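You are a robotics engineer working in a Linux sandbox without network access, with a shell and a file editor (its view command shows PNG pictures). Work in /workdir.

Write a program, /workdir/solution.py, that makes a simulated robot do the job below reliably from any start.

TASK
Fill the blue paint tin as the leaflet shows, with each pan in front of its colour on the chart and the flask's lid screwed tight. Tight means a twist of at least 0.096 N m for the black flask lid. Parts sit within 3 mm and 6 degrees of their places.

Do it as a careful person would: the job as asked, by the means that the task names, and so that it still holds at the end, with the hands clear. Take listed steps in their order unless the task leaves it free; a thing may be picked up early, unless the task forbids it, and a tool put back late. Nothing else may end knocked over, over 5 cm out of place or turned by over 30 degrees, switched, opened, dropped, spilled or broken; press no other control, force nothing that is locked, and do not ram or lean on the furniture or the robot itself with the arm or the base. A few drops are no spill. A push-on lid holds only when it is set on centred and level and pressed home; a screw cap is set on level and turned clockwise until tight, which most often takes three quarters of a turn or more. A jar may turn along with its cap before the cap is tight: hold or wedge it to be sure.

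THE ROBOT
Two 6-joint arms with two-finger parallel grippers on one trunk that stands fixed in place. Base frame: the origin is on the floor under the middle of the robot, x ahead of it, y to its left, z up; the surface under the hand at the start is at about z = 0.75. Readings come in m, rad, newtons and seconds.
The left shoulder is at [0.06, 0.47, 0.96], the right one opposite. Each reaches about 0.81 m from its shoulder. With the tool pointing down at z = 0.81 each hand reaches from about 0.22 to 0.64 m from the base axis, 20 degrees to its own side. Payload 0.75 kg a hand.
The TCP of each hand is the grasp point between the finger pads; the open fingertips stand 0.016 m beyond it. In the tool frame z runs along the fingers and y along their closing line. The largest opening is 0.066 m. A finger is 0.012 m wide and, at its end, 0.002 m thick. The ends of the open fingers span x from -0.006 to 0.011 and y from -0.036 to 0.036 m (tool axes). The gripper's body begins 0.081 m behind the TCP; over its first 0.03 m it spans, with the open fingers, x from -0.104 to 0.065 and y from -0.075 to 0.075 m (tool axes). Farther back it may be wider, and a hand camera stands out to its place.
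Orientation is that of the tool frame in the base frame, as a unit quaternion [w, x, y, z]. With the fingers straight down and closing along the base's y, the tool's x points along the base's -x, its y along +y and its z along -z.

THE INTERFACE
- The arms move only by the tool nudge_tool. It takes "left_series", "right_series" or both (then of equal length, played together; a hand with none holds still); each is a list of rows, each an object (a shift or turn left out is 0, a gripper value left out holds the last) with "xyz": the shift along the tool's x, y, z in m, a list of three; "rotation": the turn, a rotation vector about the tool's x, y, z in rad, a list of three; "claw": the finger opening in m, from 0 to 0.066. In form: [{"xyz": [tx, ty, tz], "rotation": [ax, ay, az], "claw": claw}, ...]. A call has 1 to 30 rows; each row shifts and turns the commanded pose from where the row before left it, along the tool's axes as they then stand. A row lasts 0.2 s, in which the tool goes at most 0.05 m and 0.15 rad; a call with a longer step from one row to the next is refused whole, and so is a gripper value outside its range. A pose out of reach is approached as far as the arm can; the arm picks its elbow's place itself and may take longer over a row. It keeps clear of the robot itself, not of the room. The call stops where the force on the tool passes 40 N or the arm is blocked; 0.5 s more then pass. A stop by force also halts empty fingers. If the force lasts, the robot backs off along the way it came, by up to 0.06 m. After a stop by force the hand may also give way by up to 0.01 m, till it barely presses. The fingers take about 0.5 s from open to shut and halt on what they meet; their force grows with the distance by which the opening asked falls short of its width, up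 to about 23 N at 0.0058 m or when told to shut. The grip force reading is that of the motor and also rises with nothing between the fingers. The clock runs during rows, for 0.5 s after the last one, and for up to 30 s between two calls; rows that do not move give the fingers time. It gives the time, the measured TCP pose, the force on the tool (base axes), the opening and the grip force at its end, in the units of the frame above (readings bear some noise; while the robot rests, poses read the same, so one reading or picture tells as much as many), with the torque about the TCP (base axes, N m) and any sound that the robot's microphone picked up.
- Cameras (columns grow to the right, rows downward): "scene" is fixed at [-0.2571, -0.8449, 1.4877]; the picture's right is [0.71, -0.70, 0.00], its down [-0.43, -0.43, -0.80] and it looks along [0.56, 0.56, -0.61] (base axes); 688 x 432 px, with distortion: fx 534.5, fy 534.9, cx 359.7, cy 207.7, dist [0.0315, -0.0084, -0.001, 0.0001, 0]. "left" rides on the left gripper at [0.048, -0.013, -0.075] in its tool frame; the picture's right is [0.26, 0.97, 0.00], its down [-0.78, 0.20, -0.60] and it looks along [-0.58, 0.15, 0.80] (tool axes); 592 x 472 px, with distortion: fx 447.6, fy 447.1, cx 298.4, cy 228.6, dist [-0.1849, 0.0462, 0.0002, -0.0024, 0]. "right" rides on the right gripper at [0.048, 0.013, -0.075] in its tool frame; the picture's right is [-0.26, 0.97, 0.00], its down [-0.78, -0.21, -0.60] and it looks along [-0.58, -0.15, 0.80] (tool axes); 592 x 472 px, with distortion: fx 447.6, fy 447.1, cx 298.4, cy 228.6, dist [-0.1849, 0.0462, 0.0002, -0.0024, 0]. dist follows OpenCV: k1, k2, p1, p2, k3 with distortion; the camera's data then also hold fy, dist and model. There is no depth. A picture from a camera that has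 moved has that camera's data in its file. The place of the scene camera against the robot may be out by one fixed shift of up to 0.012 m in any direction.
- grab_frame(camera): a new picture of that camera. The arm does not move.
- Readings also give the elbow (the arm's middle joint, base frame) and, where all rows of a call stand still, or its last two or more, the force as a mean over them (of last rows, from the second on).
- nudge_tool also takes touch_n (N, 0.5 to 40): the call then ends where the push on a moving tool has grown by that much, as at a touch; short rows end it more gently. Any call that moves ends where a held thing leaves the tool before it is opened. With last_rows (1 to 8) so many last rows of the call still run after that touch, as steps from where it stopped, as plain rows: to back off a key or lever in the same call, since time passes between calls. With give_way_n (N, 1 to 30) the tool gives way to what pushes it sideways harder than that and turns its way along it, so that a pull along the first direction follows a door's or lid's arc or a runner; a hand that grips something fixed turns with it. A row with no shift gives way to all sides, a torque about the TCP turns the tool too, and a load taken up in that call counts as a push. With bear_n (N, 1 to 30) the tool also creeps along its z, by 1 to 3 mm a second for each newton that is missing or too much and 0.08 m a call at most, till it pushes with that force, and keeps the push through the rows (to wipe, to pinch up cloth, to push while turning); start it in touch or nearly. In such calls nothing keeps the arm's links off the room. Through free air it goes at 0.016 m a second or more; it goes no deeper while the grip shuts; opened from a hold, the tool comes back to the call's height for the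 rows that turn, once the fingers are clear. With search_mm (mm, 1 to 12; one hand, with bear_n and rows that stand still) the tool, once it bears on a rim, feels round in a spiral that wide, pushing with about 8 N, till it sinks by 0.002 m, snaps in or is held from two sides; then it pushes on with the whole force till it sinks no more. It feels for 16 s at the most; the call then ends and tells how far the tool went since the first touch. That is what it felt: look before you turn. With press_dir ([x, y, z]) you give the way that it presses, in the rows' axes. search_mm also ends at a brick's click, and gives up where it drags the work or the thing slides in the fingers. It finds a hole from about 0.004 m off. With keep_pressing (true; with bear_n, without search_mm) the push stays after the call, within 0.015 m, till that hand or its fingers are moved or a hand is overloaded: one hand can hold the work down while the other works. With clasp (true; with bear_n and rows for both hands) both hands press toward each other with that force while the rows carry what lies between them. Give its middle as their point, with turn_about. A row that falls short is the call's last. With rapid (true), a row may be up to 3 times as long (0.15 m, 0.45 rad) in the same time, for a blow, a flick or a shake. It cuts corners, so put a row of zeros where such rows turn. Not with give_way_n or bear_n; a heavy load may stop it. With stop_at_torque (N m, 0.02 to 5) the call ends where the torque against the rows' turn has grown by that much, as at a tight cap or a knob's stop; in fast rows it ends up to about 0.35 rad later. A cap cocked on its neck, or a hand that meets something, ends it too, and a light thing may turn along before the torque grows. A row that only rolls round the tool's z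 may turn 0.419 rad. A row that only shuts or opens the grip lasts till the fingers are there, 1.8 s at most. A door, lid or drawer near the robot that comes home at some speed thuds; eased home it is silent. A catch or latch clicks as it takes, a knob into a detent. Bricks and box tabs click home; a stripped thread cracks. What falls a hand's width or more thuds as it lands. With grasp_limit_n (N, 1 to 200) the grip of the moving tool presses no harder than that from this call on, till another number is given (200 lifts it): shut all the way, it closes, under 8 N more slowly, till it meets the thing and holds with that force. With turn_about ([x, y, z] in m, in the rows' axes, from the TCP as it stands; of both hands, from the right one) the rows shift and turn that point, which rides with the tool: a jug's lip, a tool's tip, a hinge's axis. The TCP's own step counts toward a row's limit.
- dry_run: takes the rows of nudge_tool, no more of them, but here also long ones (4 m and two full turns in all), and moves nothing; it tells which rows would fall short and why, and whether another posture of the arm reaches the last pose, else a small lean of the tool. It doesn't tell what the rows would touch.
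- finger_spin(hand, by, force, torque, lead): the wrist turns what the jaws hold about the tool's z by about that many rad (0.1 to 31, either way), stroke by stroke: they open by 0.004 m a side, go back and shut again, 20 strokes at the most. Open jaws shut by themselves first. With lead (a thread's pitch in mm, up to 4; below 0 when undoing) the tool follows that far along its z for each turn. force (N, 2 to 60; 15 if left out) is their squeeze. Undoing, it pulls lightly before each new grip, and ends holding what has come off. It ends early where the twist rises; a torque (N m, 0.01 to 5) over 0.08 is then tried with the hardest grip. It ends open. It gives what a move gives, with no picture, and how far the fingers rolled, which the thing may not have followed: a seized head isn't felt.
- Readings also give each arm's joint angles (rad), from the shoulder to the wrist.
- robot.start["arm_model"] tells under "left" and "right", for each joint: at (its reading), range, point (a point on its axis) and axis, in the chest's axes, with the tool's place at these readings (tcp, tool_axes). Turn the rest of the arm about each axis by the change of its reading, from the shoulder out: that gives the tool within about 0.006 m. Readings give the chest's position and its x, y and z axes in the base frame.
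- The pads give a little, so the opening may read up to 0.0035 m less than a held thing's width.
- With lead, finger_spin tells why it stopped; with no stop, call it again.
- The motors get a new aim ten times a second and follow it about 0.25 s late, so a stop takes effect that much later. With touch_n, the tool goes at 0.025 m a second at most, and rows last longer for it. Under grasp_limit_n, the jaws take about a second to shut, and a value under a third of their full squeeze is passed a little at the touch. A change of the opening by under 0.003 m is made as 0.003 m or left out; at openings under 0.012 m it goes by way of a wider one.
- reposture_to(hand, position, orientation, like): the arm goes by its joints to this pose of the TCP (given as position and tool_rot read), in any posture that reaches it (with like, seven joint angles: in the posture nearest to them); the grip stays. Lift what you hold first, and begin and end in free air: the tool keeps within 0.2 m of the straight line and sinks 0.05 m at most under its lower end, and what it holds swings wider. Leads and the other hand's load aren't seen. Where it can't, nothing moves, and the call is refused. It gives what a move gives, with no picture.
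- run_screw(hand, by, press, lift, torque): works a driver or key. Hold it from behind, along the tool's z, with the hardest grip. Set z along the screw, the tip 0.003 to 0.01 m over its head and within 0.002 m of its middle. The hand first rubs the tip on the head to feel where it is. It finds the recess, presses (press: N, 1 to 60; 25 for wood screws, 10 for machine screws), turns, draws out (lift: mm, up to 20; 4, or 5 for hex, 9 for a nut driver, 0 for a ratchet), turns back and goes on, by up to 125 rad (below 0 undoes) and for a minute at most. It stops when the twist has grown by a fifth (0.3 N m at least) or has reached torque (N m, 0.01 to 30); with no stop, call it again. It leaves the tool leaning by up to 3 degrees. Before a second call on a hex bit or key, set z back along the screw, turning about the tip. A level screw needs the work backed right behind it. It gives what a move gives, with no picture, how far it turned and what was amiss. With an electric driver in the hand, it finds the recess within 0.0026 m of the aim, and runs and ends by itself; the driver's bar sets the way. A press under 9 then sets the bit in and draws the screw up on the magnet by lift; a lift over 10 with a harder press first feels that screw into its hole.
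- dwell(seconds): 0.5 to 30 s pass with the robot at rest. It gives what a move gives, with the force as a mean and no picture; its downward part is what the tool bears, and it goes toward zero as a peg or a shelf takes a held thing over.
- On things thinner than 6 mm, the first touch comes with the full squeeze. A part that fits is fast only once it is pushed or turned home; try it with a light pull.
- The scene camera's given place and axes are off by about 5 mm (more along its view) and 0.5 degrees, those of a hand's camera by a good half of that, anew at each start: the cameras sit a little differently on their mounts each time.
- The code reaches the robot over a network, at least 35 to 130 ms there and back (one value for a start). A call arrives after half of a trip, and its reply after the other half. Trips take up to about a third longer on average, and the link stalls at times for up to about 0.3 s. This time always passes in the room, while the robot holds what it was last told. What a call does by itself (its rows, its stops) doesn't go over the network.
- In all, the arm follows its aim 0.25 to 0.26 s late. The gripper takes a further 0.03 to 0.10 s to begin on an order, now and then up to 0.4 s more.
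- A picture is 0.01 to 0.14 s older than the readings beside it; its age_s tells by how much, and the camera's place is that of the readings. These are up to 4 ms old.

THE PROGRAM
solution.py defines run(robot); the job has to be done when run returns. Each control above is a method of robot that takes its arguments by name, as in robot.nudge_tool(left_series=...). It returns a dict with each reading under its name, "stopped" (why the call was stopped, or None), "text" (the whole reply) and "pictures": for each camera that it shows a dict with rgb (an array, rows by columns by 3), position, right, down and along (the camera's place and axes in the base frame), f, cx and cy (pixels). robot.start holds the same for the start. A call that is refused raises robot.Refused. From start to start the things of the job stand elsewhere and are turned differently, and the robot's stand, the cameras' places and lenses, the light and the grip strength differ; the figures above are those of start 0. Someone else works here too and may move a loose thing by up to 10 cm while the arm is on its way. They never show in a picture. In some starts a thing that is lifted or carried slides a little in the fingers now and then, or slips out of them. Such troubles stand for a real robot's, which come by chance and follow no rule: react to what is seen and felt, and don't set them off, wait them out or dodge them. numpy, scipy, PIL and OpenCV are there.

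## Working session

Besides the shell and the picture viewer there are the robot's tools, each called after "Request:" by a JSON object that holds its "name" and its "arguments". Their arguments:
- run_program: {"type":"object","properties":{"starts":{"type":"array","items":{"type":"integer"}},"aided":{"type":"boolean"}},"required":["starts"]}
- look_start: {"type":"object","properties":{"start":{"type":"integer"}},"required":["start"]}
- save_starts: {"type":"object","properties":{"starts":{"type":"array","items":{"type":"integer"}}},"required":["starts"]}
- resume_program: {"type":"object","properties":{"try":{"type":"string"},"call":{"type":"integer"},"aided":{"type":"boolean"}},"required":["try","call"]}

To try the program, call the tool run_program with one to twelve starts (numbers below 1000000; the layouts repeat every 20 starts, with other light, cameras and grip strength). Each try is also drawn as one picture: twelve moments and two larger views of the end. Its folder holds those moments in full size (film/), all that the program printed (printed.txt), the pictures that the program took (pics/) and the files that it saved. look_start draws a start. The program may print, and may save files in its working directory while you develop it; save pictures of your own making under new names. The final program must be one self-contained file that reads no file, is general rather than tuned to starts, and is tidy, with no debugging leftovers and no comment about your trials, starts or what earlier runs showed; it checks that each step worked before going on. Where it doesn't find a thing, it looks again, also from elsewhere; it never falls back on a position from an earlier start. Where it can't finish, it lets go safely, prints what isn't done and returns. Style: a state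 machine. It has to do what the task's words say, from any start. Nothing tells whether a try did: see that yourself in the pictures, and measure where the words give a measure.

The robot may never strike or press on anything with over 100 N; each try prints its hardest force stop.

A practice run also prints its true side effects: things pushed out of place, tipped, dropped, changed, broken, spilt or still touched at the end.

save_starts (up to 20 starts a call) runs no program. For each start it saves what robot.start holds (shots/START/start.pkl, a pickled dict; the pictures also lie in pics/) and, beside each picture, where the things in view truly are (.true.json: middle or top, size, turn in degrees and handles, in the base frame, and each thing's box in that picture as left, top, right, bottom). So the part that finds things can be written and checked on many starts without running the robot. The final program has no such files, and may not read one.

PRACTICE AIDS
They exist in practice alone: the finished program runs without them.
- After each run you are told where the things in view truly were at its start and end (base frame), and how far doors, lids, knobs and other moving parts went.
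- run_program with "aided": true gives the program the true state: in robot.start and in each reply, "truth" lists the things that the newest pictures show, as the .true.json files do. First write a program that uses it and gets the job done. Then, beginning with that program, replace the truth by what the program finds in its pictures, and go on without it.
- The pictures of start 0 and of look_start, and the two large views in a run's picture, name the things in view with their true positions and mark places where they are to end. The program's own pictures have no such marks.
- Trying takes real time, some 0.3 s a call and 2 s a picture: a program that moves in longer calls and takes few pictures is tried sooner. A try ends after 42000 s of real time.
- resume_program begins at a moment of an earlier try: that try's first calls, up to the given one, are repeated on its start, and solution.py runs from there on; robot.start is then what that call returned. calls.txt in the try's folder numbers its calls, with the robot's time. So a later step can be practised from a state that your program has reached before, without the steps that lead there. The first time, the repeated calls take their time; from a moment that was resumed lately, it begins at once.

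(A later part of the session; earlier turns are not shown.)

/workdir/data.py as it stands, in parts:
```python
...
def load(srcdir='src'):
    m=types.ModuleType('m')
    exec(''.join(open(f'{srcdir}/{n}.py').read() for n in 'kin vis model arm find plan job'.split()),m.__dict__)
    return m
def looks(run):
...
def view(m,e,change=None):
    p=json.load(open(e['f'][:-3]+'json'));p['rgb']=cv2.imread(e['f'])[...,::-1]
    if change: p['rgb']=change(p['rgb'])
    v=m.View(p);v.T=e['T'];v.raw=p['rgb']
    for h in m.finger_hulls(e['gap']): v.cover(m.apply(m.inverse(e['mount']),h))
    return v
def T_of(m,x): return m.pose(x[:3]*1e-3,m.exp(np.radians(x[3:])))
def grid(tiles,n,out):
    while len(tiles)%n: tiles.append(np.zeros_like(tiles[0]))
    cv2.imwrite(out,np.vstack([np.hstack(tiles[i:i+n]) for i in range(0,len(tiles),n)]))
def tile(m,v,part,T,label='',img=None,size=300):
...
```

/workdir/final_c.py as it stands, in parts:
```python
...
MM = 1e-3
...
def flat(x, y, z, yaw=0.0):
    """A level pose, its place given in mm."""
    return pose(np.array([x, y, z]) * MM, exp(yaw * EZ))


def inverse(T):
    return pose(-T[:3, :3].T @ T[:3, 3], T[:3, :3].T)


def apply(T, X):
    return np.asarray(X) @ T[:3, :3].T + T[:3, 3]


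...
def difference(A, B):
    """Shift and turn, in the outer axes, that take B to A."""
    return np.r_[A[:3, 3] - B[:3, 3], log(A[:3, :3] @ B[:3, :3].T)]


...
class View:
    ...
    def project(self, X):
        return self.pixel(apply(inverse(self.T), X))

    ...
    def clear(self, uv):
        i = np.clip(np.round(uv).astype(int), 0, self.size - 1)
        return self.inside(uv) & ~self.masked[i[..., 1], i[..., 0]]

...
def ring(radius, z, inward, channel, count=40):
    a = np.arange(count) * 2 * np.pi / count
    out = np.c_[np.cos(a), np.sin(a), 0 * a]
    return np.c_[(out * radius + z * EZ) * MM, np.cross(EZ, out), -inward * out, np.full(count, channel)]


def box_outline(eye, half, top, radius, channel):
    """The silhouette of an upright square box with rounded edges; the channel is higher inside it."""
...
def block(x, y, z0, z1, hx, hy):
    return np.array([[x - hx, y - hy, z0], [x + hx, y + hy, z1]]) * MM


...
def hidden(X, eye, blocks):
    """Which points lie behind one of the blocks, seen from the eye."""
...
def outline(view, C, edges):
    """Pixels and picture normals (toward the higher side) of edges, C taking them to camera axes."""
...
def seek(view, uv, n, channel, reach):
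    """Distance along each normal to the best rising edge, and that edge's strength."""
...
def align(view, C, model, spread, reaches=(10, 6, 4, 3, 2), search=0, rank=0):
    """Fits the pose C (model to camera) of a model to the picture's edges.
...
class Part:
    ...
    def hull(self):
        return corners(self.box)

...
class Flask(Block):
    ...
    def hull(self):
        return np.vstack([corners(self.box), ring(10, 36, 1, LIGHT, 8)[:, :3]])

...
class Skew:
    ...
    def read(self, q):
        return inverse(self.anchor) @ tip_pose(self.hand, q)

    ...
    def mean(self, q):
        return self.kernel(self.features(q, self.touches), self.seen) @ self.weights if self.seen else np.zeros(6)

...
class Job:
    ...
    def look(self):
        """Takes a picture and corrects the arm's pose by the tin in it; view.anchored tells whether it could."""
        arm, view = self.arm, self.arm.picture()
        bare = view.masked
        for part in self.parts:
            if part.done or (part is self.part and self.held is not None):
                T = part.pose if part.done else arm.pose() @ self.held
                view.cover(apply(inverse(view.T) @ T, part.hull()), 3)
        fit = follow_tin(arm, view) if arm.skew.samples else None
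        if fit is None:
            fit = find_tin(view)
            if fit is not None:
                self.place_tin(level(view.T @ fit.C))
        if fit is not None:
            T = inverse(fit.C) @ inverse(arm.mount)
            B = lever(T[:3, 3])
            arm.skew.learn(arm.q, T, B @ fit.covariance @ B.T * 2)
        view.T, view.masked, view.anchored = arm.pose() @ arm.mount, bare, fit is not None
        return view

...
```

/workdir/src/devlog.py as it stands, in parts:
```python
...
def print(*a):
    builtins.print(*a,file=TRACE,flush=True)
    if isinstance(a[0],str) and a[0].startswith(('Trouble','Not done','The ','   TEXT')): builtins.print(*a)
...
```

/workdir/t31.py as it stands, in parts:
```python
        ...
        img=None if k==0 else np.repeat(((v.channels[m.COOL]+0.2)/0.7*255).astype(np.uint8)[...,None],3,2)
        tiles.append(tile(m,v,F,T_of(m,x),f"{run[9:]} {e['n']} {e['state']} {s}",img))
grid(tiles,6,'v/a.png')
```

View /workdir/v/a.png

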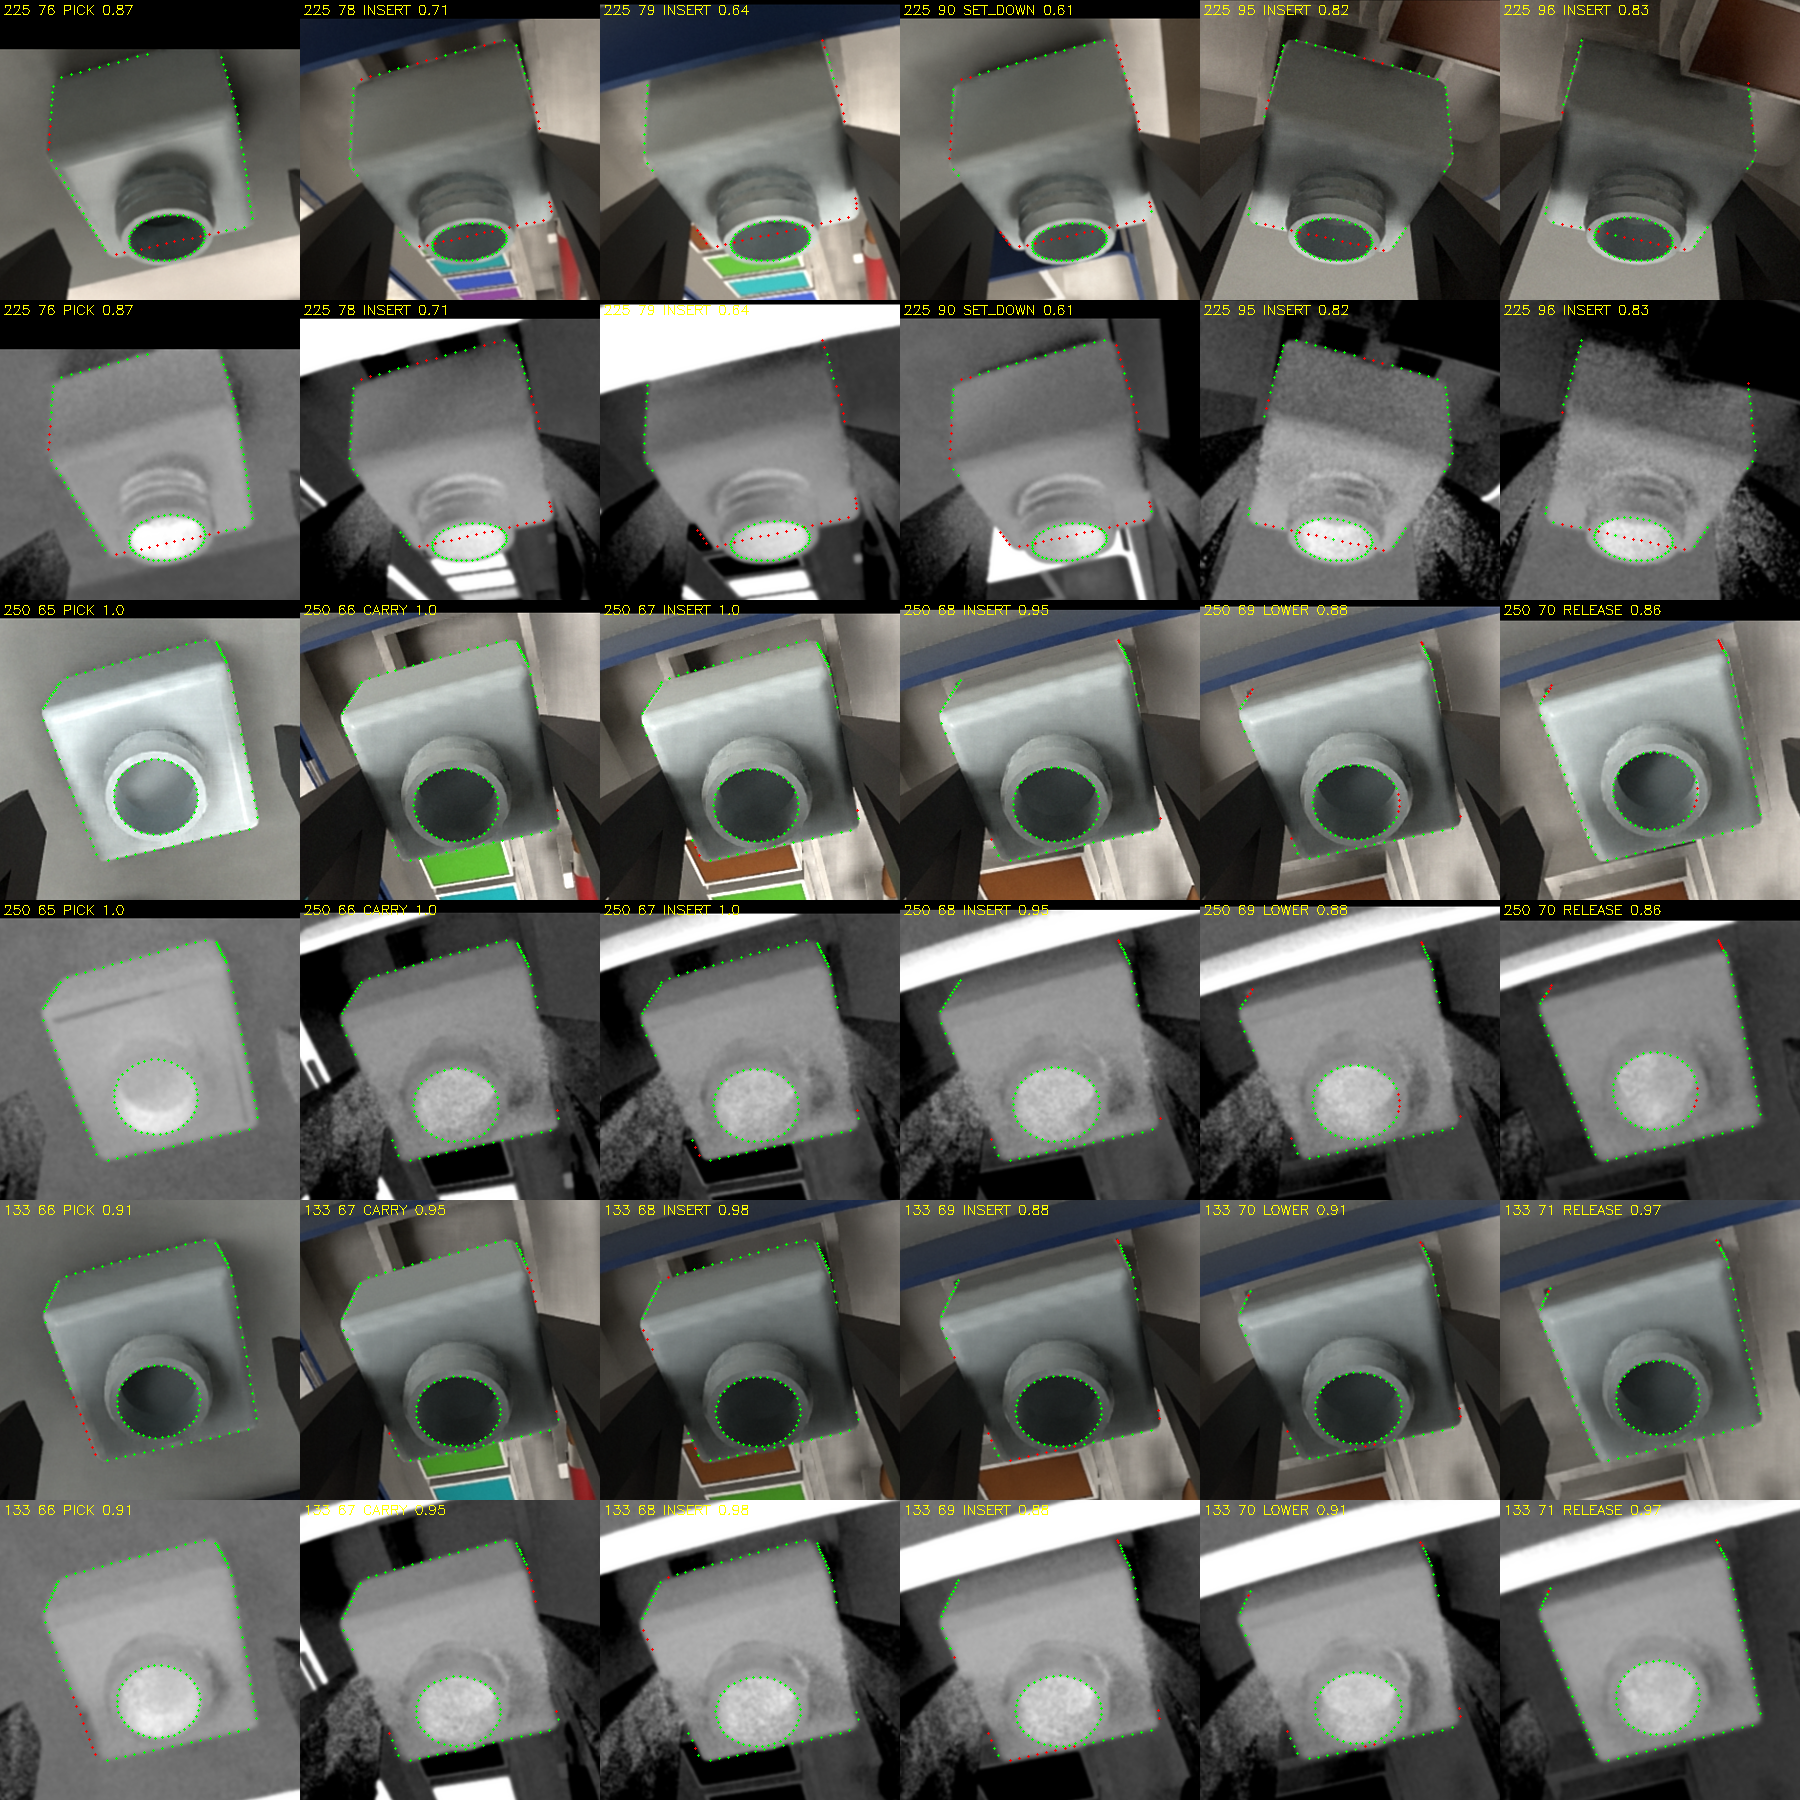

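```bash
cd /workdir && cat > t32.py <<'E'
import glob,re,numpy as np
rows=[]
for f in sorted(glob.glob('runs/0*/trace.txt')):
    if int(f[5:8])<24: continue
    L=open(f).read().split('\n');plan=None
    for i,l in enumerate(L):
        if l.startswith('PLAN flask') and 'lid' not in l: plan=l.split()[2]+' '+l.split()[6]
        if l.startswith('LOWER'):
            before=[x for x in L[:i] if 'fit flask' in x][-2]
            slide=[x for x in L[:i] if 'move 1.5' in x][-1]
            print(f[5:-10],plan,before[14:],'| slide',slide[14:33],'| lower',L[i+1][12:30])
E
python3 t32.py
```

```text
024_start20 right 0  0.89 [ -0.1 -93.   12.9   3.4  -3.    0.3] | slide [ 1.3  0.4  1.   4. | lower [-0.  -0.1  0.8  0
024_start22 right 5  0.76 [  0.  -92.6  14.4   3.   -3.1  -0. ] | slide [ 0.6  1.1  2.2  3. | lower [-0.6 -0.3  1.2  5
024_start26 right 0  0.89 [ -0.1 -92.9  13.2   3.5  -3.2   0.2] | slide [ 1.2  0.5  1.3  4. | lower [-0.2 -0.5  0.4  0
024_start27 right 5  0.87 [ -0.2 -92.9  13.    3.1  -2.9   0.1] | slide [ 1.   1.3  1.   2. | lower [ 0.5 -0.3  0.8 -2
024_start28 right 0  0.89 [ -0.1 -92.9  13.5   3.2  -3.1  -0. ] | slide [ 1.   1.1  1.8  7. | lower [-0.3 -0.3  0.5  3
024_start29 right 0  0.91 [ -0.1 -92.8  14.2   3.2  -3.2  -0.3] | slide [ 1.1  1.3  2.   4. | lower [-0.6 -0.1  0.1 -1
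024_start30 right 0  0.89 [ -0.2 -93.1  13.1   3.1  -3.1   0.1] | slide [ 1.3  1.   1.3  3. | lower [-0.7 -0.8  0.3 -1
024_start31 right 5  0.84 [ -0.1 -92.5  12.6   3.4  -3.2   0.5] | slide [ 1.5  1.2  0.8  7. | lower [-0.7  0.1  0.1  1
024_start32 right 0  0.72 [ -0.1 -93.1  13.6   3.5  -3.2  -0.1] | slide [ 1.   0.5  1.4  4. | lower [-0.5 -0.3  0.5  5
024_start33 right 0  0.9 [ -0.1 -92.9  12.1   3.2  -3.4  -0. ] | slide [ 1.1  1.   0.3  4. | lower [-0.3 -0.5  0.8  3
024_start34 right 0  0.98 [  0.1 -92.8  13.2   3.3  -3.2  -0.3] | slide [ 1.3  1.2  1.3  8. | lower [-0.5 -0.4  0.8  3
024_start35 right 0  0.9 [ -0.1 -92.8  13.1   3.2  -3.2  -0.1] | slide [ 1.2  0.8  1.3  2. | lower [-0.8 -0.5  0.8 -0
028_start41 right 0  0.88 [ -0.  -92.9  12.7   3.   -3.4   0. ] | slide [ 1.3  0.9  0.8  2. | lower [-0.3 -0.2  0.8  1
028_start47 right 5  0.88 [ -0.2 -93.   14.4   3.1  -3.4  -0.1] | slide [ 0.7  1.3  2.2  5. | lower [-0.1 -0.5  1.1  2
034_start55 right 0  0.84 [ -0.1 -93.   12.8   3.2  -3.3   0.2] | slide [ 1.2  0.8  1.   3. | lower [-0.8 -0.3  0.4  6
034_start57 right 0  0.77 [ -0.2 -93.2  12.9   3.   -3.3  -0. ] | slide [ 0.9  1.1  0.7  4. | lower [-0.7 -0.7  1.6 -0
042_start60 right 0  0.93 [ -0.1 -93.   13.1   3.   -3.1   0.1] | slide [ 1.   0.6  1.3  2. | lower [-0.3 -0.4  0.6  2
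042_start61 right 0  0.98 [  0.2 -92.8  12.2   3.7  -3.5  -0.4] | slide [  1.5   1.    0.3  | lower [-0.4 -0.3  0.3 -1
042_start62 right 5  0.93 [ -0.  -92.9  14.1   3.3  -3.3  -0.1] | slide [ 1.2  1.3  2.2  4. | lower [-0.7 -1.3 -0.4  0
042_start63 right 0  0.93 [  0.  -93.   12.9   3.1  -3.3  -0.1] | slide [ 1.5  0.6  0.9  0. | lower [-0.1  0.1  1.1  4
042_start64 right 25  0.78 [  0.  -92.3  15.3   3.1  -3.1   0.2] | slide [ 1.6  1.4  3.   7. | lower [-1.   0.3  1.4  2
042_start65 right 25  0.8 [  0.  -92.1  14.2   3.2  -3.1   0.4] | slide [ 1.4  2.1  2.2  7. | lower [-0.1  0.3  0.4  3
042_start67 right 5  0.89 [ -0.1 -92.6  11.9   3.3  -3.    0.3] | slide [ 1.2  1.4 -0.1  4. | lower [-0.1 -0.2  1.3  1
042_start68 right 0  0.94 [ -0.2 -92.9  13.4   3.   -2.8   0. ] | slide [ 0.9  1.1  1.5  4. | lower [ 0.2  0.   1.1  4
042_start69 right 0  0.88 [  0.2 -92.9  13.9   3.3  -3.4  -0.2] | slide [ 1.2  1.2  1.9  5. | lower [-0.1 -0.  -0.1  1
042_start70 right 0  0.95 [ -0.  -93.   13.1   3.2  -3.   -0.1] | slide [ 1.2  0.7  1.3  2. | lower [-0.3 -0.2  0.6  3
042_start71 right 5  0.95 [  0.  -92.6  13.1   3.5  -3.2   0.4] | slide [ 1.   1.   1.2  6. | lower [ 0.3 -0.3  0.1  1
054_start133 right 0  0.88 [ -0.1 -92.8  13.7   3.2  -3.2  -0.3] | slide [ 1.   1.4  1.5  4. | lower [-0.3 -0.7  0.4  2
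054_start171 right 5  0.93 [ -0.1 -92.6  13.5   3.5  -3.2  -0. ] | slide [ 1.1  1.2  1.7  6. | lower [-0.1 -0.1 -0.1  1
054_start203 right 0  0.91 [  0.1 -92.6  13.5   3.4  -2.9  -0. ] | slide [ 1.1  1.1  1.8  4. | lower [ 0.2 -0.1  0.1 -0
054_start224 right 25  0.77 [ -0.  -92.5  14.3   3.5  -3.4   0.5] | slide [ 0.8  0.7  2.3  4. | lower [-0.1  0.3  0.5  3
054_start225 right 25  0.64 [  0.2 -92.1  15.7   3.3  -3.5   0.2] | slide [  1.2   1.8   3.5  | lower [ 1.2  0.2 11.6 12
054_start225 right 25  0.7 [  0.3 -92.4  15.8   3.2  -3.4   0.4] | slide [ 2.6  1.3  3.9  8. | lower [ 0.6  1.  11.7 11
054_start225 right 25  0.7 [  0.3 -92.5  15.7   3.   -3.6   0. ] | slide [ 1.7  1.6  3.8  7. | lower [ 0.4  1.1 11.5  6
054_start225 left 20  0.83 [ -0.2 -93.3  14.7  -3.   -3.1  -0.5] | slide [-0.1 -1.3  2.8  0. | lower [-0.1  0.2  0.2 -3
054_start225 left 20  0.8 [ -0.2 -92.9  14.5  -3.1  -3.6  -0.5] | slide [ 0.4 -0.9  2.6 -5. | lower [-0.1  0.   0.2 -0
054_start225 left 20  0.85 [ -0.2 -93.   14.1  -3.3  -3.3   0.1] | slide [ 0.5 -0.8  2.2 -5. | lower [-0.8 -0.2 -0.1 -3
054_start225 right 15  0.85 [ -0.2 -92.9  13.1   3.1  -3.2   0.4] | slide [ 0.5  0.8  0.8  5. | lower [-1.   0.   0.2  1
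054_start250 right 0  0.95 [  0.  -92.9  13.    3.2  -3.2  -0.2] | slide [ 1.3  1.   1.1  2. | lower [-0.6 -0.4  0.3 -0
054_start254 right 0  0.92 [  0.  -92.8  12.3   3.5  -3.1  -0. ] | slide [ 1.4  0.9  0.4  7. | lower [-0.8 -0.3  0.3  1
054_start263 right 0  0.92 [  0.  -93.   13.1   3.1  -3.4  -0.2] | slide [ 1.2  0.8  1.3  3. | lower [-0.3 -0.4  0.3  2
054_start283 right 0  0.95 [ -0.2 -93.   14.    3.4  -3.1  -0.2] | slide [ 0.8  1.1  2.2  8. | lower [-0.1 -0.3  0.3  0
054_start293 right 0  0.88 [ -0.2 -93.   14.4   3.2  -3.4  -0.2] | slide [ 0.9  1.3  2.   6. | lower [-0.  -0.   0.2  3
054_start81 right 0  0.93 [ -0.  -92.9  12.8   3.3  -3.2   0.1] | slide [ 1.3  1.   0.9  2. | lower [-0.6 -0.2  0.4  3
```

```bash
cd /workdir && cat > t33.py <<'E'
from data import *
m=load();tiles=[]
F=m.Flask('flask',np.eye(4));T=m.flat(115,-175,0,0)
L=[]
for e in looks('runs/054_start82'):
    v=view(m,e)
    uv=v.project(m.apply(T,F.hull()))
    if v.clear(uv).mean()>0.8 and np.linalg.norm(v.T[:3,3]-T[:3,3])<0.36: L.append((e,v))
print([(e['n'],e['h'],e['state'],e['anchored']) for e,v in L])
L=L[:2]+L[-4:]
for k in (0,1,2):
  for e,v in L:
    r,b=v.rgb[...,0],v.rgb[...,2]
    img=[None,np.repeat(((v.channels[m.COOL]+0.2)/0.7*255).astype(np.uint8)[...,None],3,2),np.repeat(np.clip((cv2.GaussianBlur(4*(b-r)/(b+r+.05),(0,0),1)+0.4)/0.7*255,0,255).astype(np.uint8)[...,None],3,2)][k]
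    tiles.append(tile(m,v,F,T,f"{e['n']} {e['state']}",img))
grid(tiles,6,'v/a.png')
E
python3 t33.py; grep -A8 '"square water flask"' shots/100/pics/000_scene.true.json | head -c 1500 | grep -o '"name": "square water flask"[^}]*}'
```

```text
[(6, 'right', 'SURVEY', True), (20, 'left', 'CARRY', True), (23, 'left', 'RELEASE', True), (35, 'left', 'RELEASE', True), (61, 'left', 'INSPECT', True), (69, 'right', 'SEARCH', True), (70, 'right', 'SEARCH', True), (83, 'right', 'SEARCH', True), (84, 'right', 'SEARCH', True), (89, 'right', 'SEARCH', False), (94, 'right', 'SEARCH', True)]
```

View /workdir/v/a.png

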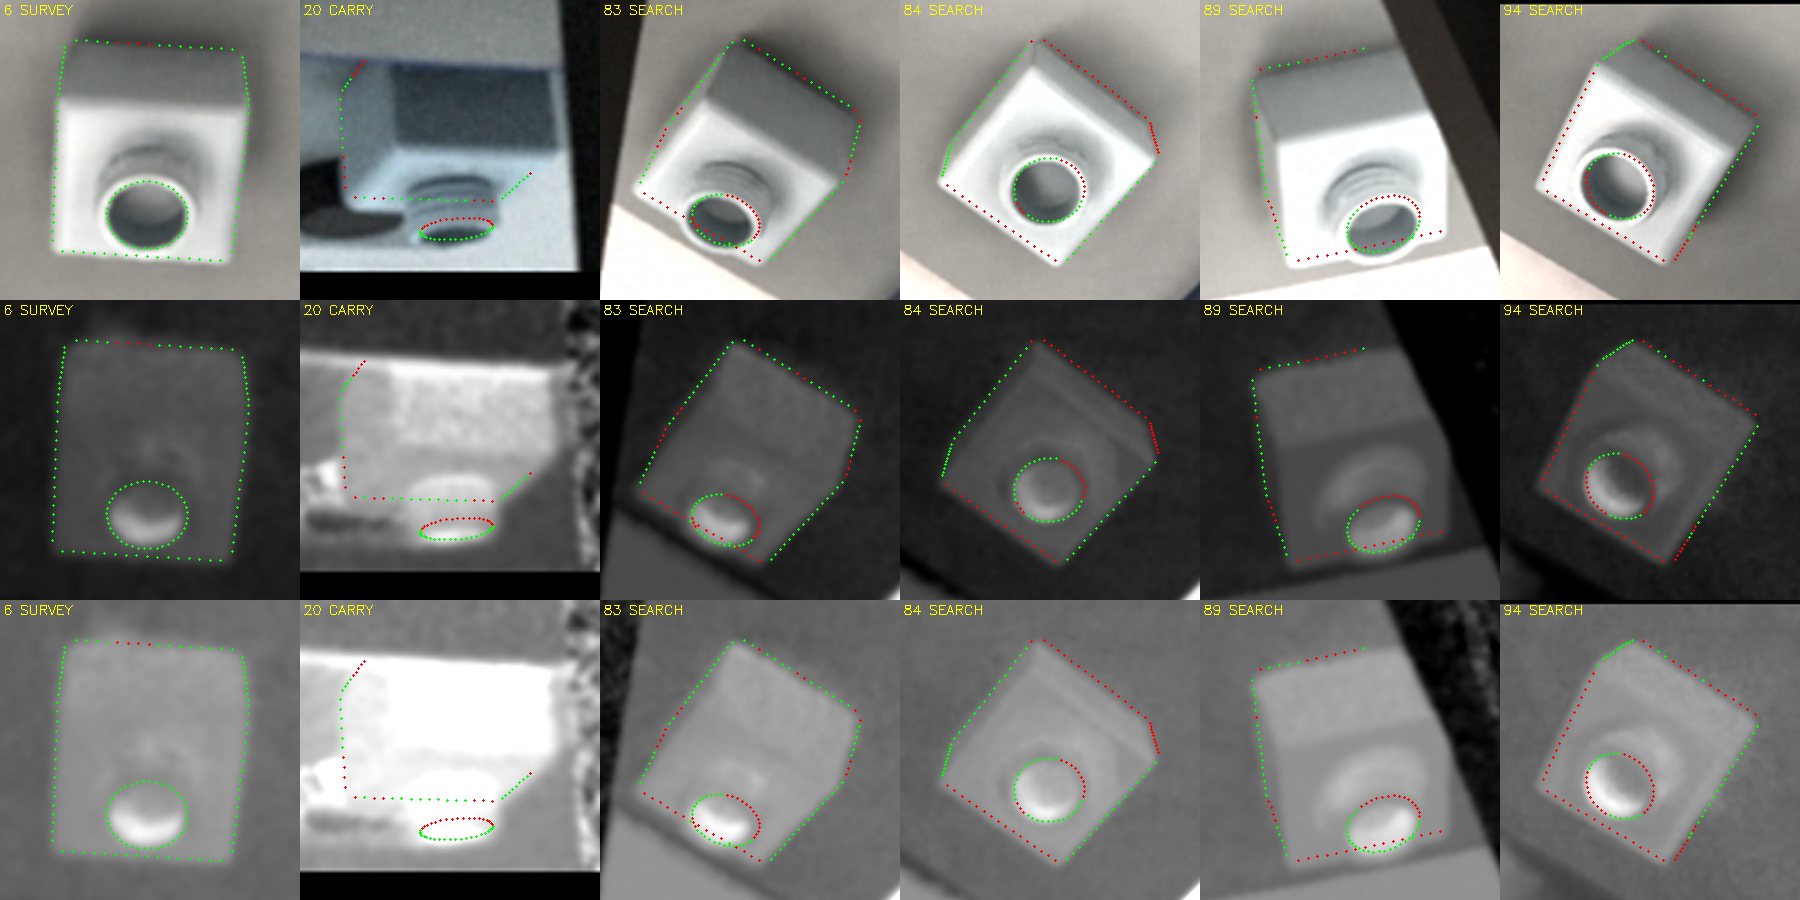

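```bash
cd /workdir && cat > t34.py <<'E'
from data import *
from collections import defaultdict
S=defaultdict(list)
for run in sorted(glob.glob('runs/034*')+glob.glob('runs/042*')+glob.glob('runs/054*')):
    for e in looks(run):
        by=defaultdict(list)
        for n,s,x in e['fits']: by[n].append(s)
        for n,s in by.items():
            S[(n.split()[-1],e['state'])].append((max(s) if n!='brush' else s[-1],run[14:]+':'+str(e['n'])))
for k in sorted(S):
    v=sorted(S[k]);print(k,len(v),'median',v[len(v)//2][0],v[:6])
E
python3 t34.py; python3 - <<'E'
import json
for t in json.load(open('/workdir/shots/100/pics/000_scene.true.json')) if isinstance(json.load(open('/workdir/shots/100/pics/000_scene.true.json')),list) else json.load(open('/workdir/shots/100/pics/000_scene.true.json')).get('things',[]):
    if 'flask' in t['name']: print(t)
E
```

```text
('brush', 'CARRY') 26 median 1.0 [(0.88, '263:75'), (0.9, '64:70'), (0.97, '57:56'), (0.98, '61:79'), (0.98, '63:57'), (0.98, '82:64')]
('brush', 'INSPECT') 24 median 1.0 [(1.0, '133:82'), (1.0, '171:101'), (1.0, '203:81'), (1.0, '224:99'), (1.0, '225:133'), (1.0, '250:81')]
('brush', 'LAY_IN') 26 median 1.0 [(0.97, '64:71'), (0.98, '203:62'), (1.0, '133:58'), (1.0, '133:63'), (1.0, '171:79'), (1.0, '224:77')]
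('brush', 'PICK') 53 median 1.0 [(0.0, '250:58'), (0.88, '64:69'), (0.93, '60:58'), (0.96, '82:63'), (0.97, '203:60'), (0.99, '61:78')]
('brush', 'RELEASE') 26 median 1.0 [(0.97, '250:63'), (0.99, '171:80'), (0.99, '67:66'), (1.0, '133:59'), (1.0, '133:64'), (1.0, '203:63')]
('flask', 'CARRY') 32 median 0.96 [(0.0, '225:89'), (0.66, '225:77'), (0.66, '225:81'), (0.67, '225:85'), (0.69, '225:109'), (0.74, '225:99')]
('flask', 'INSERT') 60 median 0.9 [(0.64, '225:79'), (0.7, '225:82'), (0.7, '225:83'), (0.7, '225:87'), (0.71, '225:78'), (0.71, '225:86')]
('flask', 'LOWER') 27 median 0.9 [(0.7, '225:88'), (0.72, '225:80'), (0.73, '225:84'), (0.76, '224:84'), (0.76, '65:82'), (0.79, '64:78')]
('flask', 'PICK') 53 median 0.98 [(0.0, '67:67'), (0.8, '65:78'), (0.81, '55:75'), (0.83, '171:82'), (0.83, '225:93'), (0.85, '225:113')]
('flask', 'RELEASE') 26 median 0.95 [(0.81, '225:91'), (0.86, '250:70'), (0.89, '55:80'), (0.9, '71:90'), (0.9, '81:87'), (0.91, '283:67')]
('flask', 'SET_DOWN') 2 median 0.78 [(0.61, '225:90'), (0.78, '225:110')]
('lid', 'CAP') 52 median 0.95 [(0.8, '71:95'), (0.86, '61:93'), (0.86, '81:92'), (0.89, '171:95'), (0.89, '67:79'), (0.9, '57:69')]
('lid', 'CARRY') 24 median 0.93 [(0.86, '171:93'), (0.87, '225:121'), (0.88, '254:91'), (0.89, '70:71'), (0.9, '57:68'), (0.9, '61:91')]
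('lid', 'INSPECT') 24 median 0.98 [(0.93, '68:99'), (0.95, '63:77'), (0.96, '171:101'), (0.96, '225:133'), (0.96, '64:93'), (0.98, '224:99')]
('lid', 'PICK') 48 median 0.98 [(0.91, '293:73'), (0.91, '81:89'), (0.93, '61:90'), (0.93, '67:76'), (0.96, '133:72'), (0.96, '224:87')]
('lid', 'RELEASE') 24 median 0.98 [(0.84, '224:98'), (0.93, '64:92'), (0.95, '225:132'), (0.95, '65:97'), (0.95, '68:98'), (0.95, '69:81')]
('pan', 'CARRY') 239 median 1.0 [(0.98, '250:45'), (0.98, '55:65'), (0.98, '63:20'), (0.98, '63:8'), (1.0, '133:14'), (1.0, '133:20')]
('pan', 'INSERT') 426 median 1.0 [(0.97, '57:21'), (0.98, '250:40'), (0.98, '250:41'), (0.98, '293:33'), (0.98, '293:34'), (0.98, '293:52')]
('pan', 'INSPECT') 380 median 1.0 [(0.0, '250:56'), (0.0, '250:81'), (0.0, '283:54'), (0.0, '82:60'), (0.92, '67:61'), (0.97, '283:78')]
('pan', 'PICK') 493 median 1.0 [(0.0, '203:21'), (0.0, '224:26'), (0.0, '225:9'), (0.0, '250:49'), (0.0, '254:6'), (0.0, '254:7')]
('pan', 'RELEASE') 238 median 1.0 [(1.0, '133:11'), (1.0, '133:17'), (1.0, '133:23'), (1.0, '133:29'), (1.0, '133:35'), (1.0, '133:41')]
('pan', 'SET_DOWN') 38 median 1.0 [(1.0, '171:10'), (1.0, '171:33'), (1.0, '171:44'), (1.0, '171:61'), (1.0, '224:12'), (1.0, '224:30')]
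{'name': 'square water flask', 'centre': [0.467, -0.175, 0.774], 'size': [0.036, 0.036, 0.037], 'yaw': -90.0, 'tilt': 0, 'foot_top_z': [0.756, 0.793], 'box': [389, 191, 408, 210]}
{'name': 'black flask lid', 'centre': [0.448, -0.236, 0.763], 'size': [0.028, 0.028, 0.014], 'yaw': -95.0, 'tilt': 0, 'foot_top_z': [0.756, 0.769], 'box': [401, 212, 413, 223]}
```

```bash
cd /workdir && cat > t35.py <<'E'
from data import *
m=load();MM=1e-3
V=[]
for run in sorted(glob.glob('runs/034*')+glob.glob('runs/042*')+glob.glob('runs/054*')):
    for e in looks(run):
        if e['part']=='flask' and e['fits'] and e['fits'][0][2] is not None and e['state'] in('PICK','CARRY','SET_DOWN'):
            v=view(m,e);v.rgb=v.hsv=v.raw=None;v.channels={0:v.channels[0].copy(),3:v.channels[3].copy()}
            V.append((v,T_of(m,e['fits'][0][2]),run[14:]+':'+str(e['n'])+e['state']))
print(len(V))
def edges(eye,p,ref=None):
    half,top,rad,mz,mr=p
    B=m.box_outline(eye,half,top,rad,m.COOL)
    B=B[~m.hidden(B[:,:3],eye,[m.block(0,0,24,36,9.5,9.5)])]
    return np.vstack([B,m.ring(mr,mz,-1,m.LIGHT)])
def score(p,verbose=False):
    tot=[]
    for v,T,n in V:
        f=m.align(v,m.inverse(v.T)@T,lambda eye:edges(eye,p),[.003]*3+[.01,.01,.03],(5,3,3))
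        E=edges(m.inverse(f.C)[:3,3],p);uv,nn=m.outline(v,f.C,E);o,s=m.seek(v,uv,nn,E[:,9],4)
        ok=v.clear(uv)&(s>0.03)
        tot.append(np.mean(np.minimum(np.abs(o[ok]),2.5)))
    return np.mean(tot)
p=np.array([18,24.3,1.2,36,7.48]);best=score(p);print(p,best)
for it in range(2):
  for k,d in ((1,0.4),(2,0.4),(3,0.4),(4,0.06)):
    for s in (1,-1):
        moved=False
        while True:
            q=p.copy();q[k]+=s*d/(it+1);c=score(q)
            if c<best-1e-3 and q[2]>0.1: p,best,moved=q,c,True;print(p,best,flush=True)
            else: break
        if moved: break
E
timeout 560 python3 t35.py
```

```text
84
[18.   24.3   1.2  36.    7.48] 0.40562245934298435
```

```bash
cd /workdir && cat > t36.py <<'E'
from data import *
m=load();MM=1e-3
np.set_printoptions(precision=2,suppress=True,linewidth=200)
def edges(eye):
    B=m.box_outline(eye,18,24.3,1.2,m.COOL)
    B=B[~m.hidden(B[:,:3],eye,[m.block(0,0,24,36,9.5,9.5)])]
    return np.vstack([B,m.ring(7.48,36,-1,m.LIGHT)])
for run in ('054_start225','054_start224','042_start64','042_start65','054_start133','054_start250'):
    for e in looks('runs/'+run):
        if e['part']=='flask' and e['fits'] and e['fits'][0][2] is not None and e['state'] in('INSERT',):
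            v=view(m,e);T=T_of(m,e['fits'][0][2]);out=[]
            for sp in ([.0002,.003,.001,.008,.004,.004],[.003]*3+[.004,.004,.004],[.003]*3+[.05]*3):
                f=m.align(v,m.inverse(v.T)@T,edges,sp,(8,5,3,2,2));d=m.difference(v.T@f.C,T)
                out.append(f'{f.share:.2f} {np.r_[d[:3]/MM,np.degrees(d[3:])][:3+3*(sp[3]>.01)]}')
            print(run[9:],e['n'],e['h'][0],e['fits'][0][1],*out)
E
python3 t36.py
```

```text
225 78 r 0.71 0.79 [-0.03  0.02 -0.01] 0.79 [-0.04  0.01 -0.01] 0.85 [-0.08  0.17 -0.05  0.04  0.06  1.18]
225 79 r 0.64 0.60 [-0.03  0.03 -0.06] 0.60 [-0.05  0.02 -0.05] 0.70 [-0.32  0.19 -0.13 -0.05  0.36  1.79]
225 82 r 0.7 0.80 [ 0.03  0.04 -0.06] 0.79 [ 0.04  0.05 -0.07] 0.83 [-0.06  0.12 -0.07  0.06  0.12  0.88]
225 83 r 0.7 0.67 [-0.03  0.09 -0.  ] 0.67 [-0.04  0.08  0.  ] 0.69 [-0.27  0.23 -0.07 -0.05  0.32  1.62]
225 86 r 0.71 0.78 [ 0.02  0.02 -0.04] 0.78 [ 0.03  0.04 -0.05] 0.85 [-0.18  0.06 -0.07 -0.08  0.2   1.16]
225 87 r 0.7 0.62 [-0.04  0.05 -0.03] 0.64 [-0.06  0.02 -0.02] 0.69 [-0.3   0.13 -0.07 -0.03  0.35  1.62]
225 95 l 0.82 0.91 [ 0.04 -0.03 -0.04] 0.91 [ 0.05 -0.02 -0.05] 0.92 [ 0.07 -0.02 -0.04 -0.03 -0.05  0.02]
225 96 l 0.83 0.80 [ 0.01 -0.06 -0.04] 0.80 [ 0.01 -0.05 -0.04] 0.80 [ 0.03 -0.07 -0.04 -0.06 -0.07  0.03]
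225 100 l 0.82 0.92 [ 0.01 -0.05  0.03] 0.92 [ 0.01 -0.05  0.04] 0.91 [ 0.06 -0.06  0.02  0.03 -0.12  0.16]
225 101 l 0.8 0.73 [0.02 0.04 0.06] 0.73 [0.02 0.03 0.06] 0.78 [ 0.13 -0.62 -0.18 -0.36 -0.07  0.5 ]
225 105 l 0.86 0.96 [ 0.04 -0.03 -0.04] 0.96 [ 0.05 -0.02 -0.04] 0.95 [ 0.11 -0.05 -0.06 -0.05 -0.11  0.26]
225 106 l 0.85 0.79 [-0.03 -0.04 -0.06] 0.78 [-0.03 -0.01 -0.05] 0.78 [ 0.   -0.39 -0.18 -0.26  0.01  0.25]
225 115 r 0.88 0.92 [-0.01  0.01 -0.01] 0.92 [-0.02  0.01 -0.01] 0.89 [-0.03  0.03 -0.04 -0.02  0.13 -0.19]
225 116 r 0.85 0.75 [-0.01  0.   -0.01] 0.76 [-0.01  0.02 -0.01] 0.73 [ 0.15  0.06 -0.09 -0.14 -0.27 -0.5 ]
224 82 r 0.77 0.87 [ 0.02 -0.05  0.01] 0.87 [ 0.04 -0.02 -0.  ] 0.88 [ 0.1  -0.06  0.02  0.01 -0.02 -0.64]
224 83 r 0.77 0.69 [-0.01 -0.01  0.03] 0.69 [-0.01 -0.02  0.03] 0.69 [-0.04 -0.04  0.04  0.05  0.09  0.03]
64 76 r 0.78 0.83 [ 0.02  0.13 -0.08] 0.86 [ 0.03  0.09 -0.06] 0.87 [ 0.15 -0.44  0.11 -0.41 -0.38  1.43]
64 77 r 0.78 0.68 [ 0.05 -0.21  0.04] 0.68 [ 0.08 -0.1   0.02] 0.73 [ 0.15  0.5  -0.23  0.06 -0.19  1.6 ]
65 80 r 0.8 0.87 [ 0.04 -0.5   0.16] 0.85 [ 0.1  -0.28  0.1 ] 0.85 [ 0.31  0.04 -0.02  0.01 -0.43  0.61]
65 81 r 0.8 0.73 [ 0.03 -0.18  0.08] 0.74 [ 0.06 -0.05  0.05] 0.75 [ 0.15  0.28 -0.07  0.04 -0.14  0.71]
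133 68 r 0.98 0.97 [0.04 0.03 0.14] 0.97 [0.06 0.01 0.11] 0.97 [ 0.24 -0.24  0.35 -0.05 -0.52  0.31]
133 69 r 0.88 0.78 [ 0.04 -0.05  0.03] 0.78 [ 0.05 -0.03  0.03] 0.77 [-0.18 -0.25  0.14 -0.28  0.13  0.98]
250 67 r 1.0 1.00 [-0.06  0.1   0.06] 1.00 [-0.08  0.03  0.05] 0.97 [-0.01  0.24  0.07  0.38 -0.08 -0.16]
250 68 r 0.95 0.79 [-0.    0.03 -0.05] 0.79 [-0.    0.03 -0.05] 0.79 [-0.07 -0.02 -0.03 -0.07  0.15  0.11]
```

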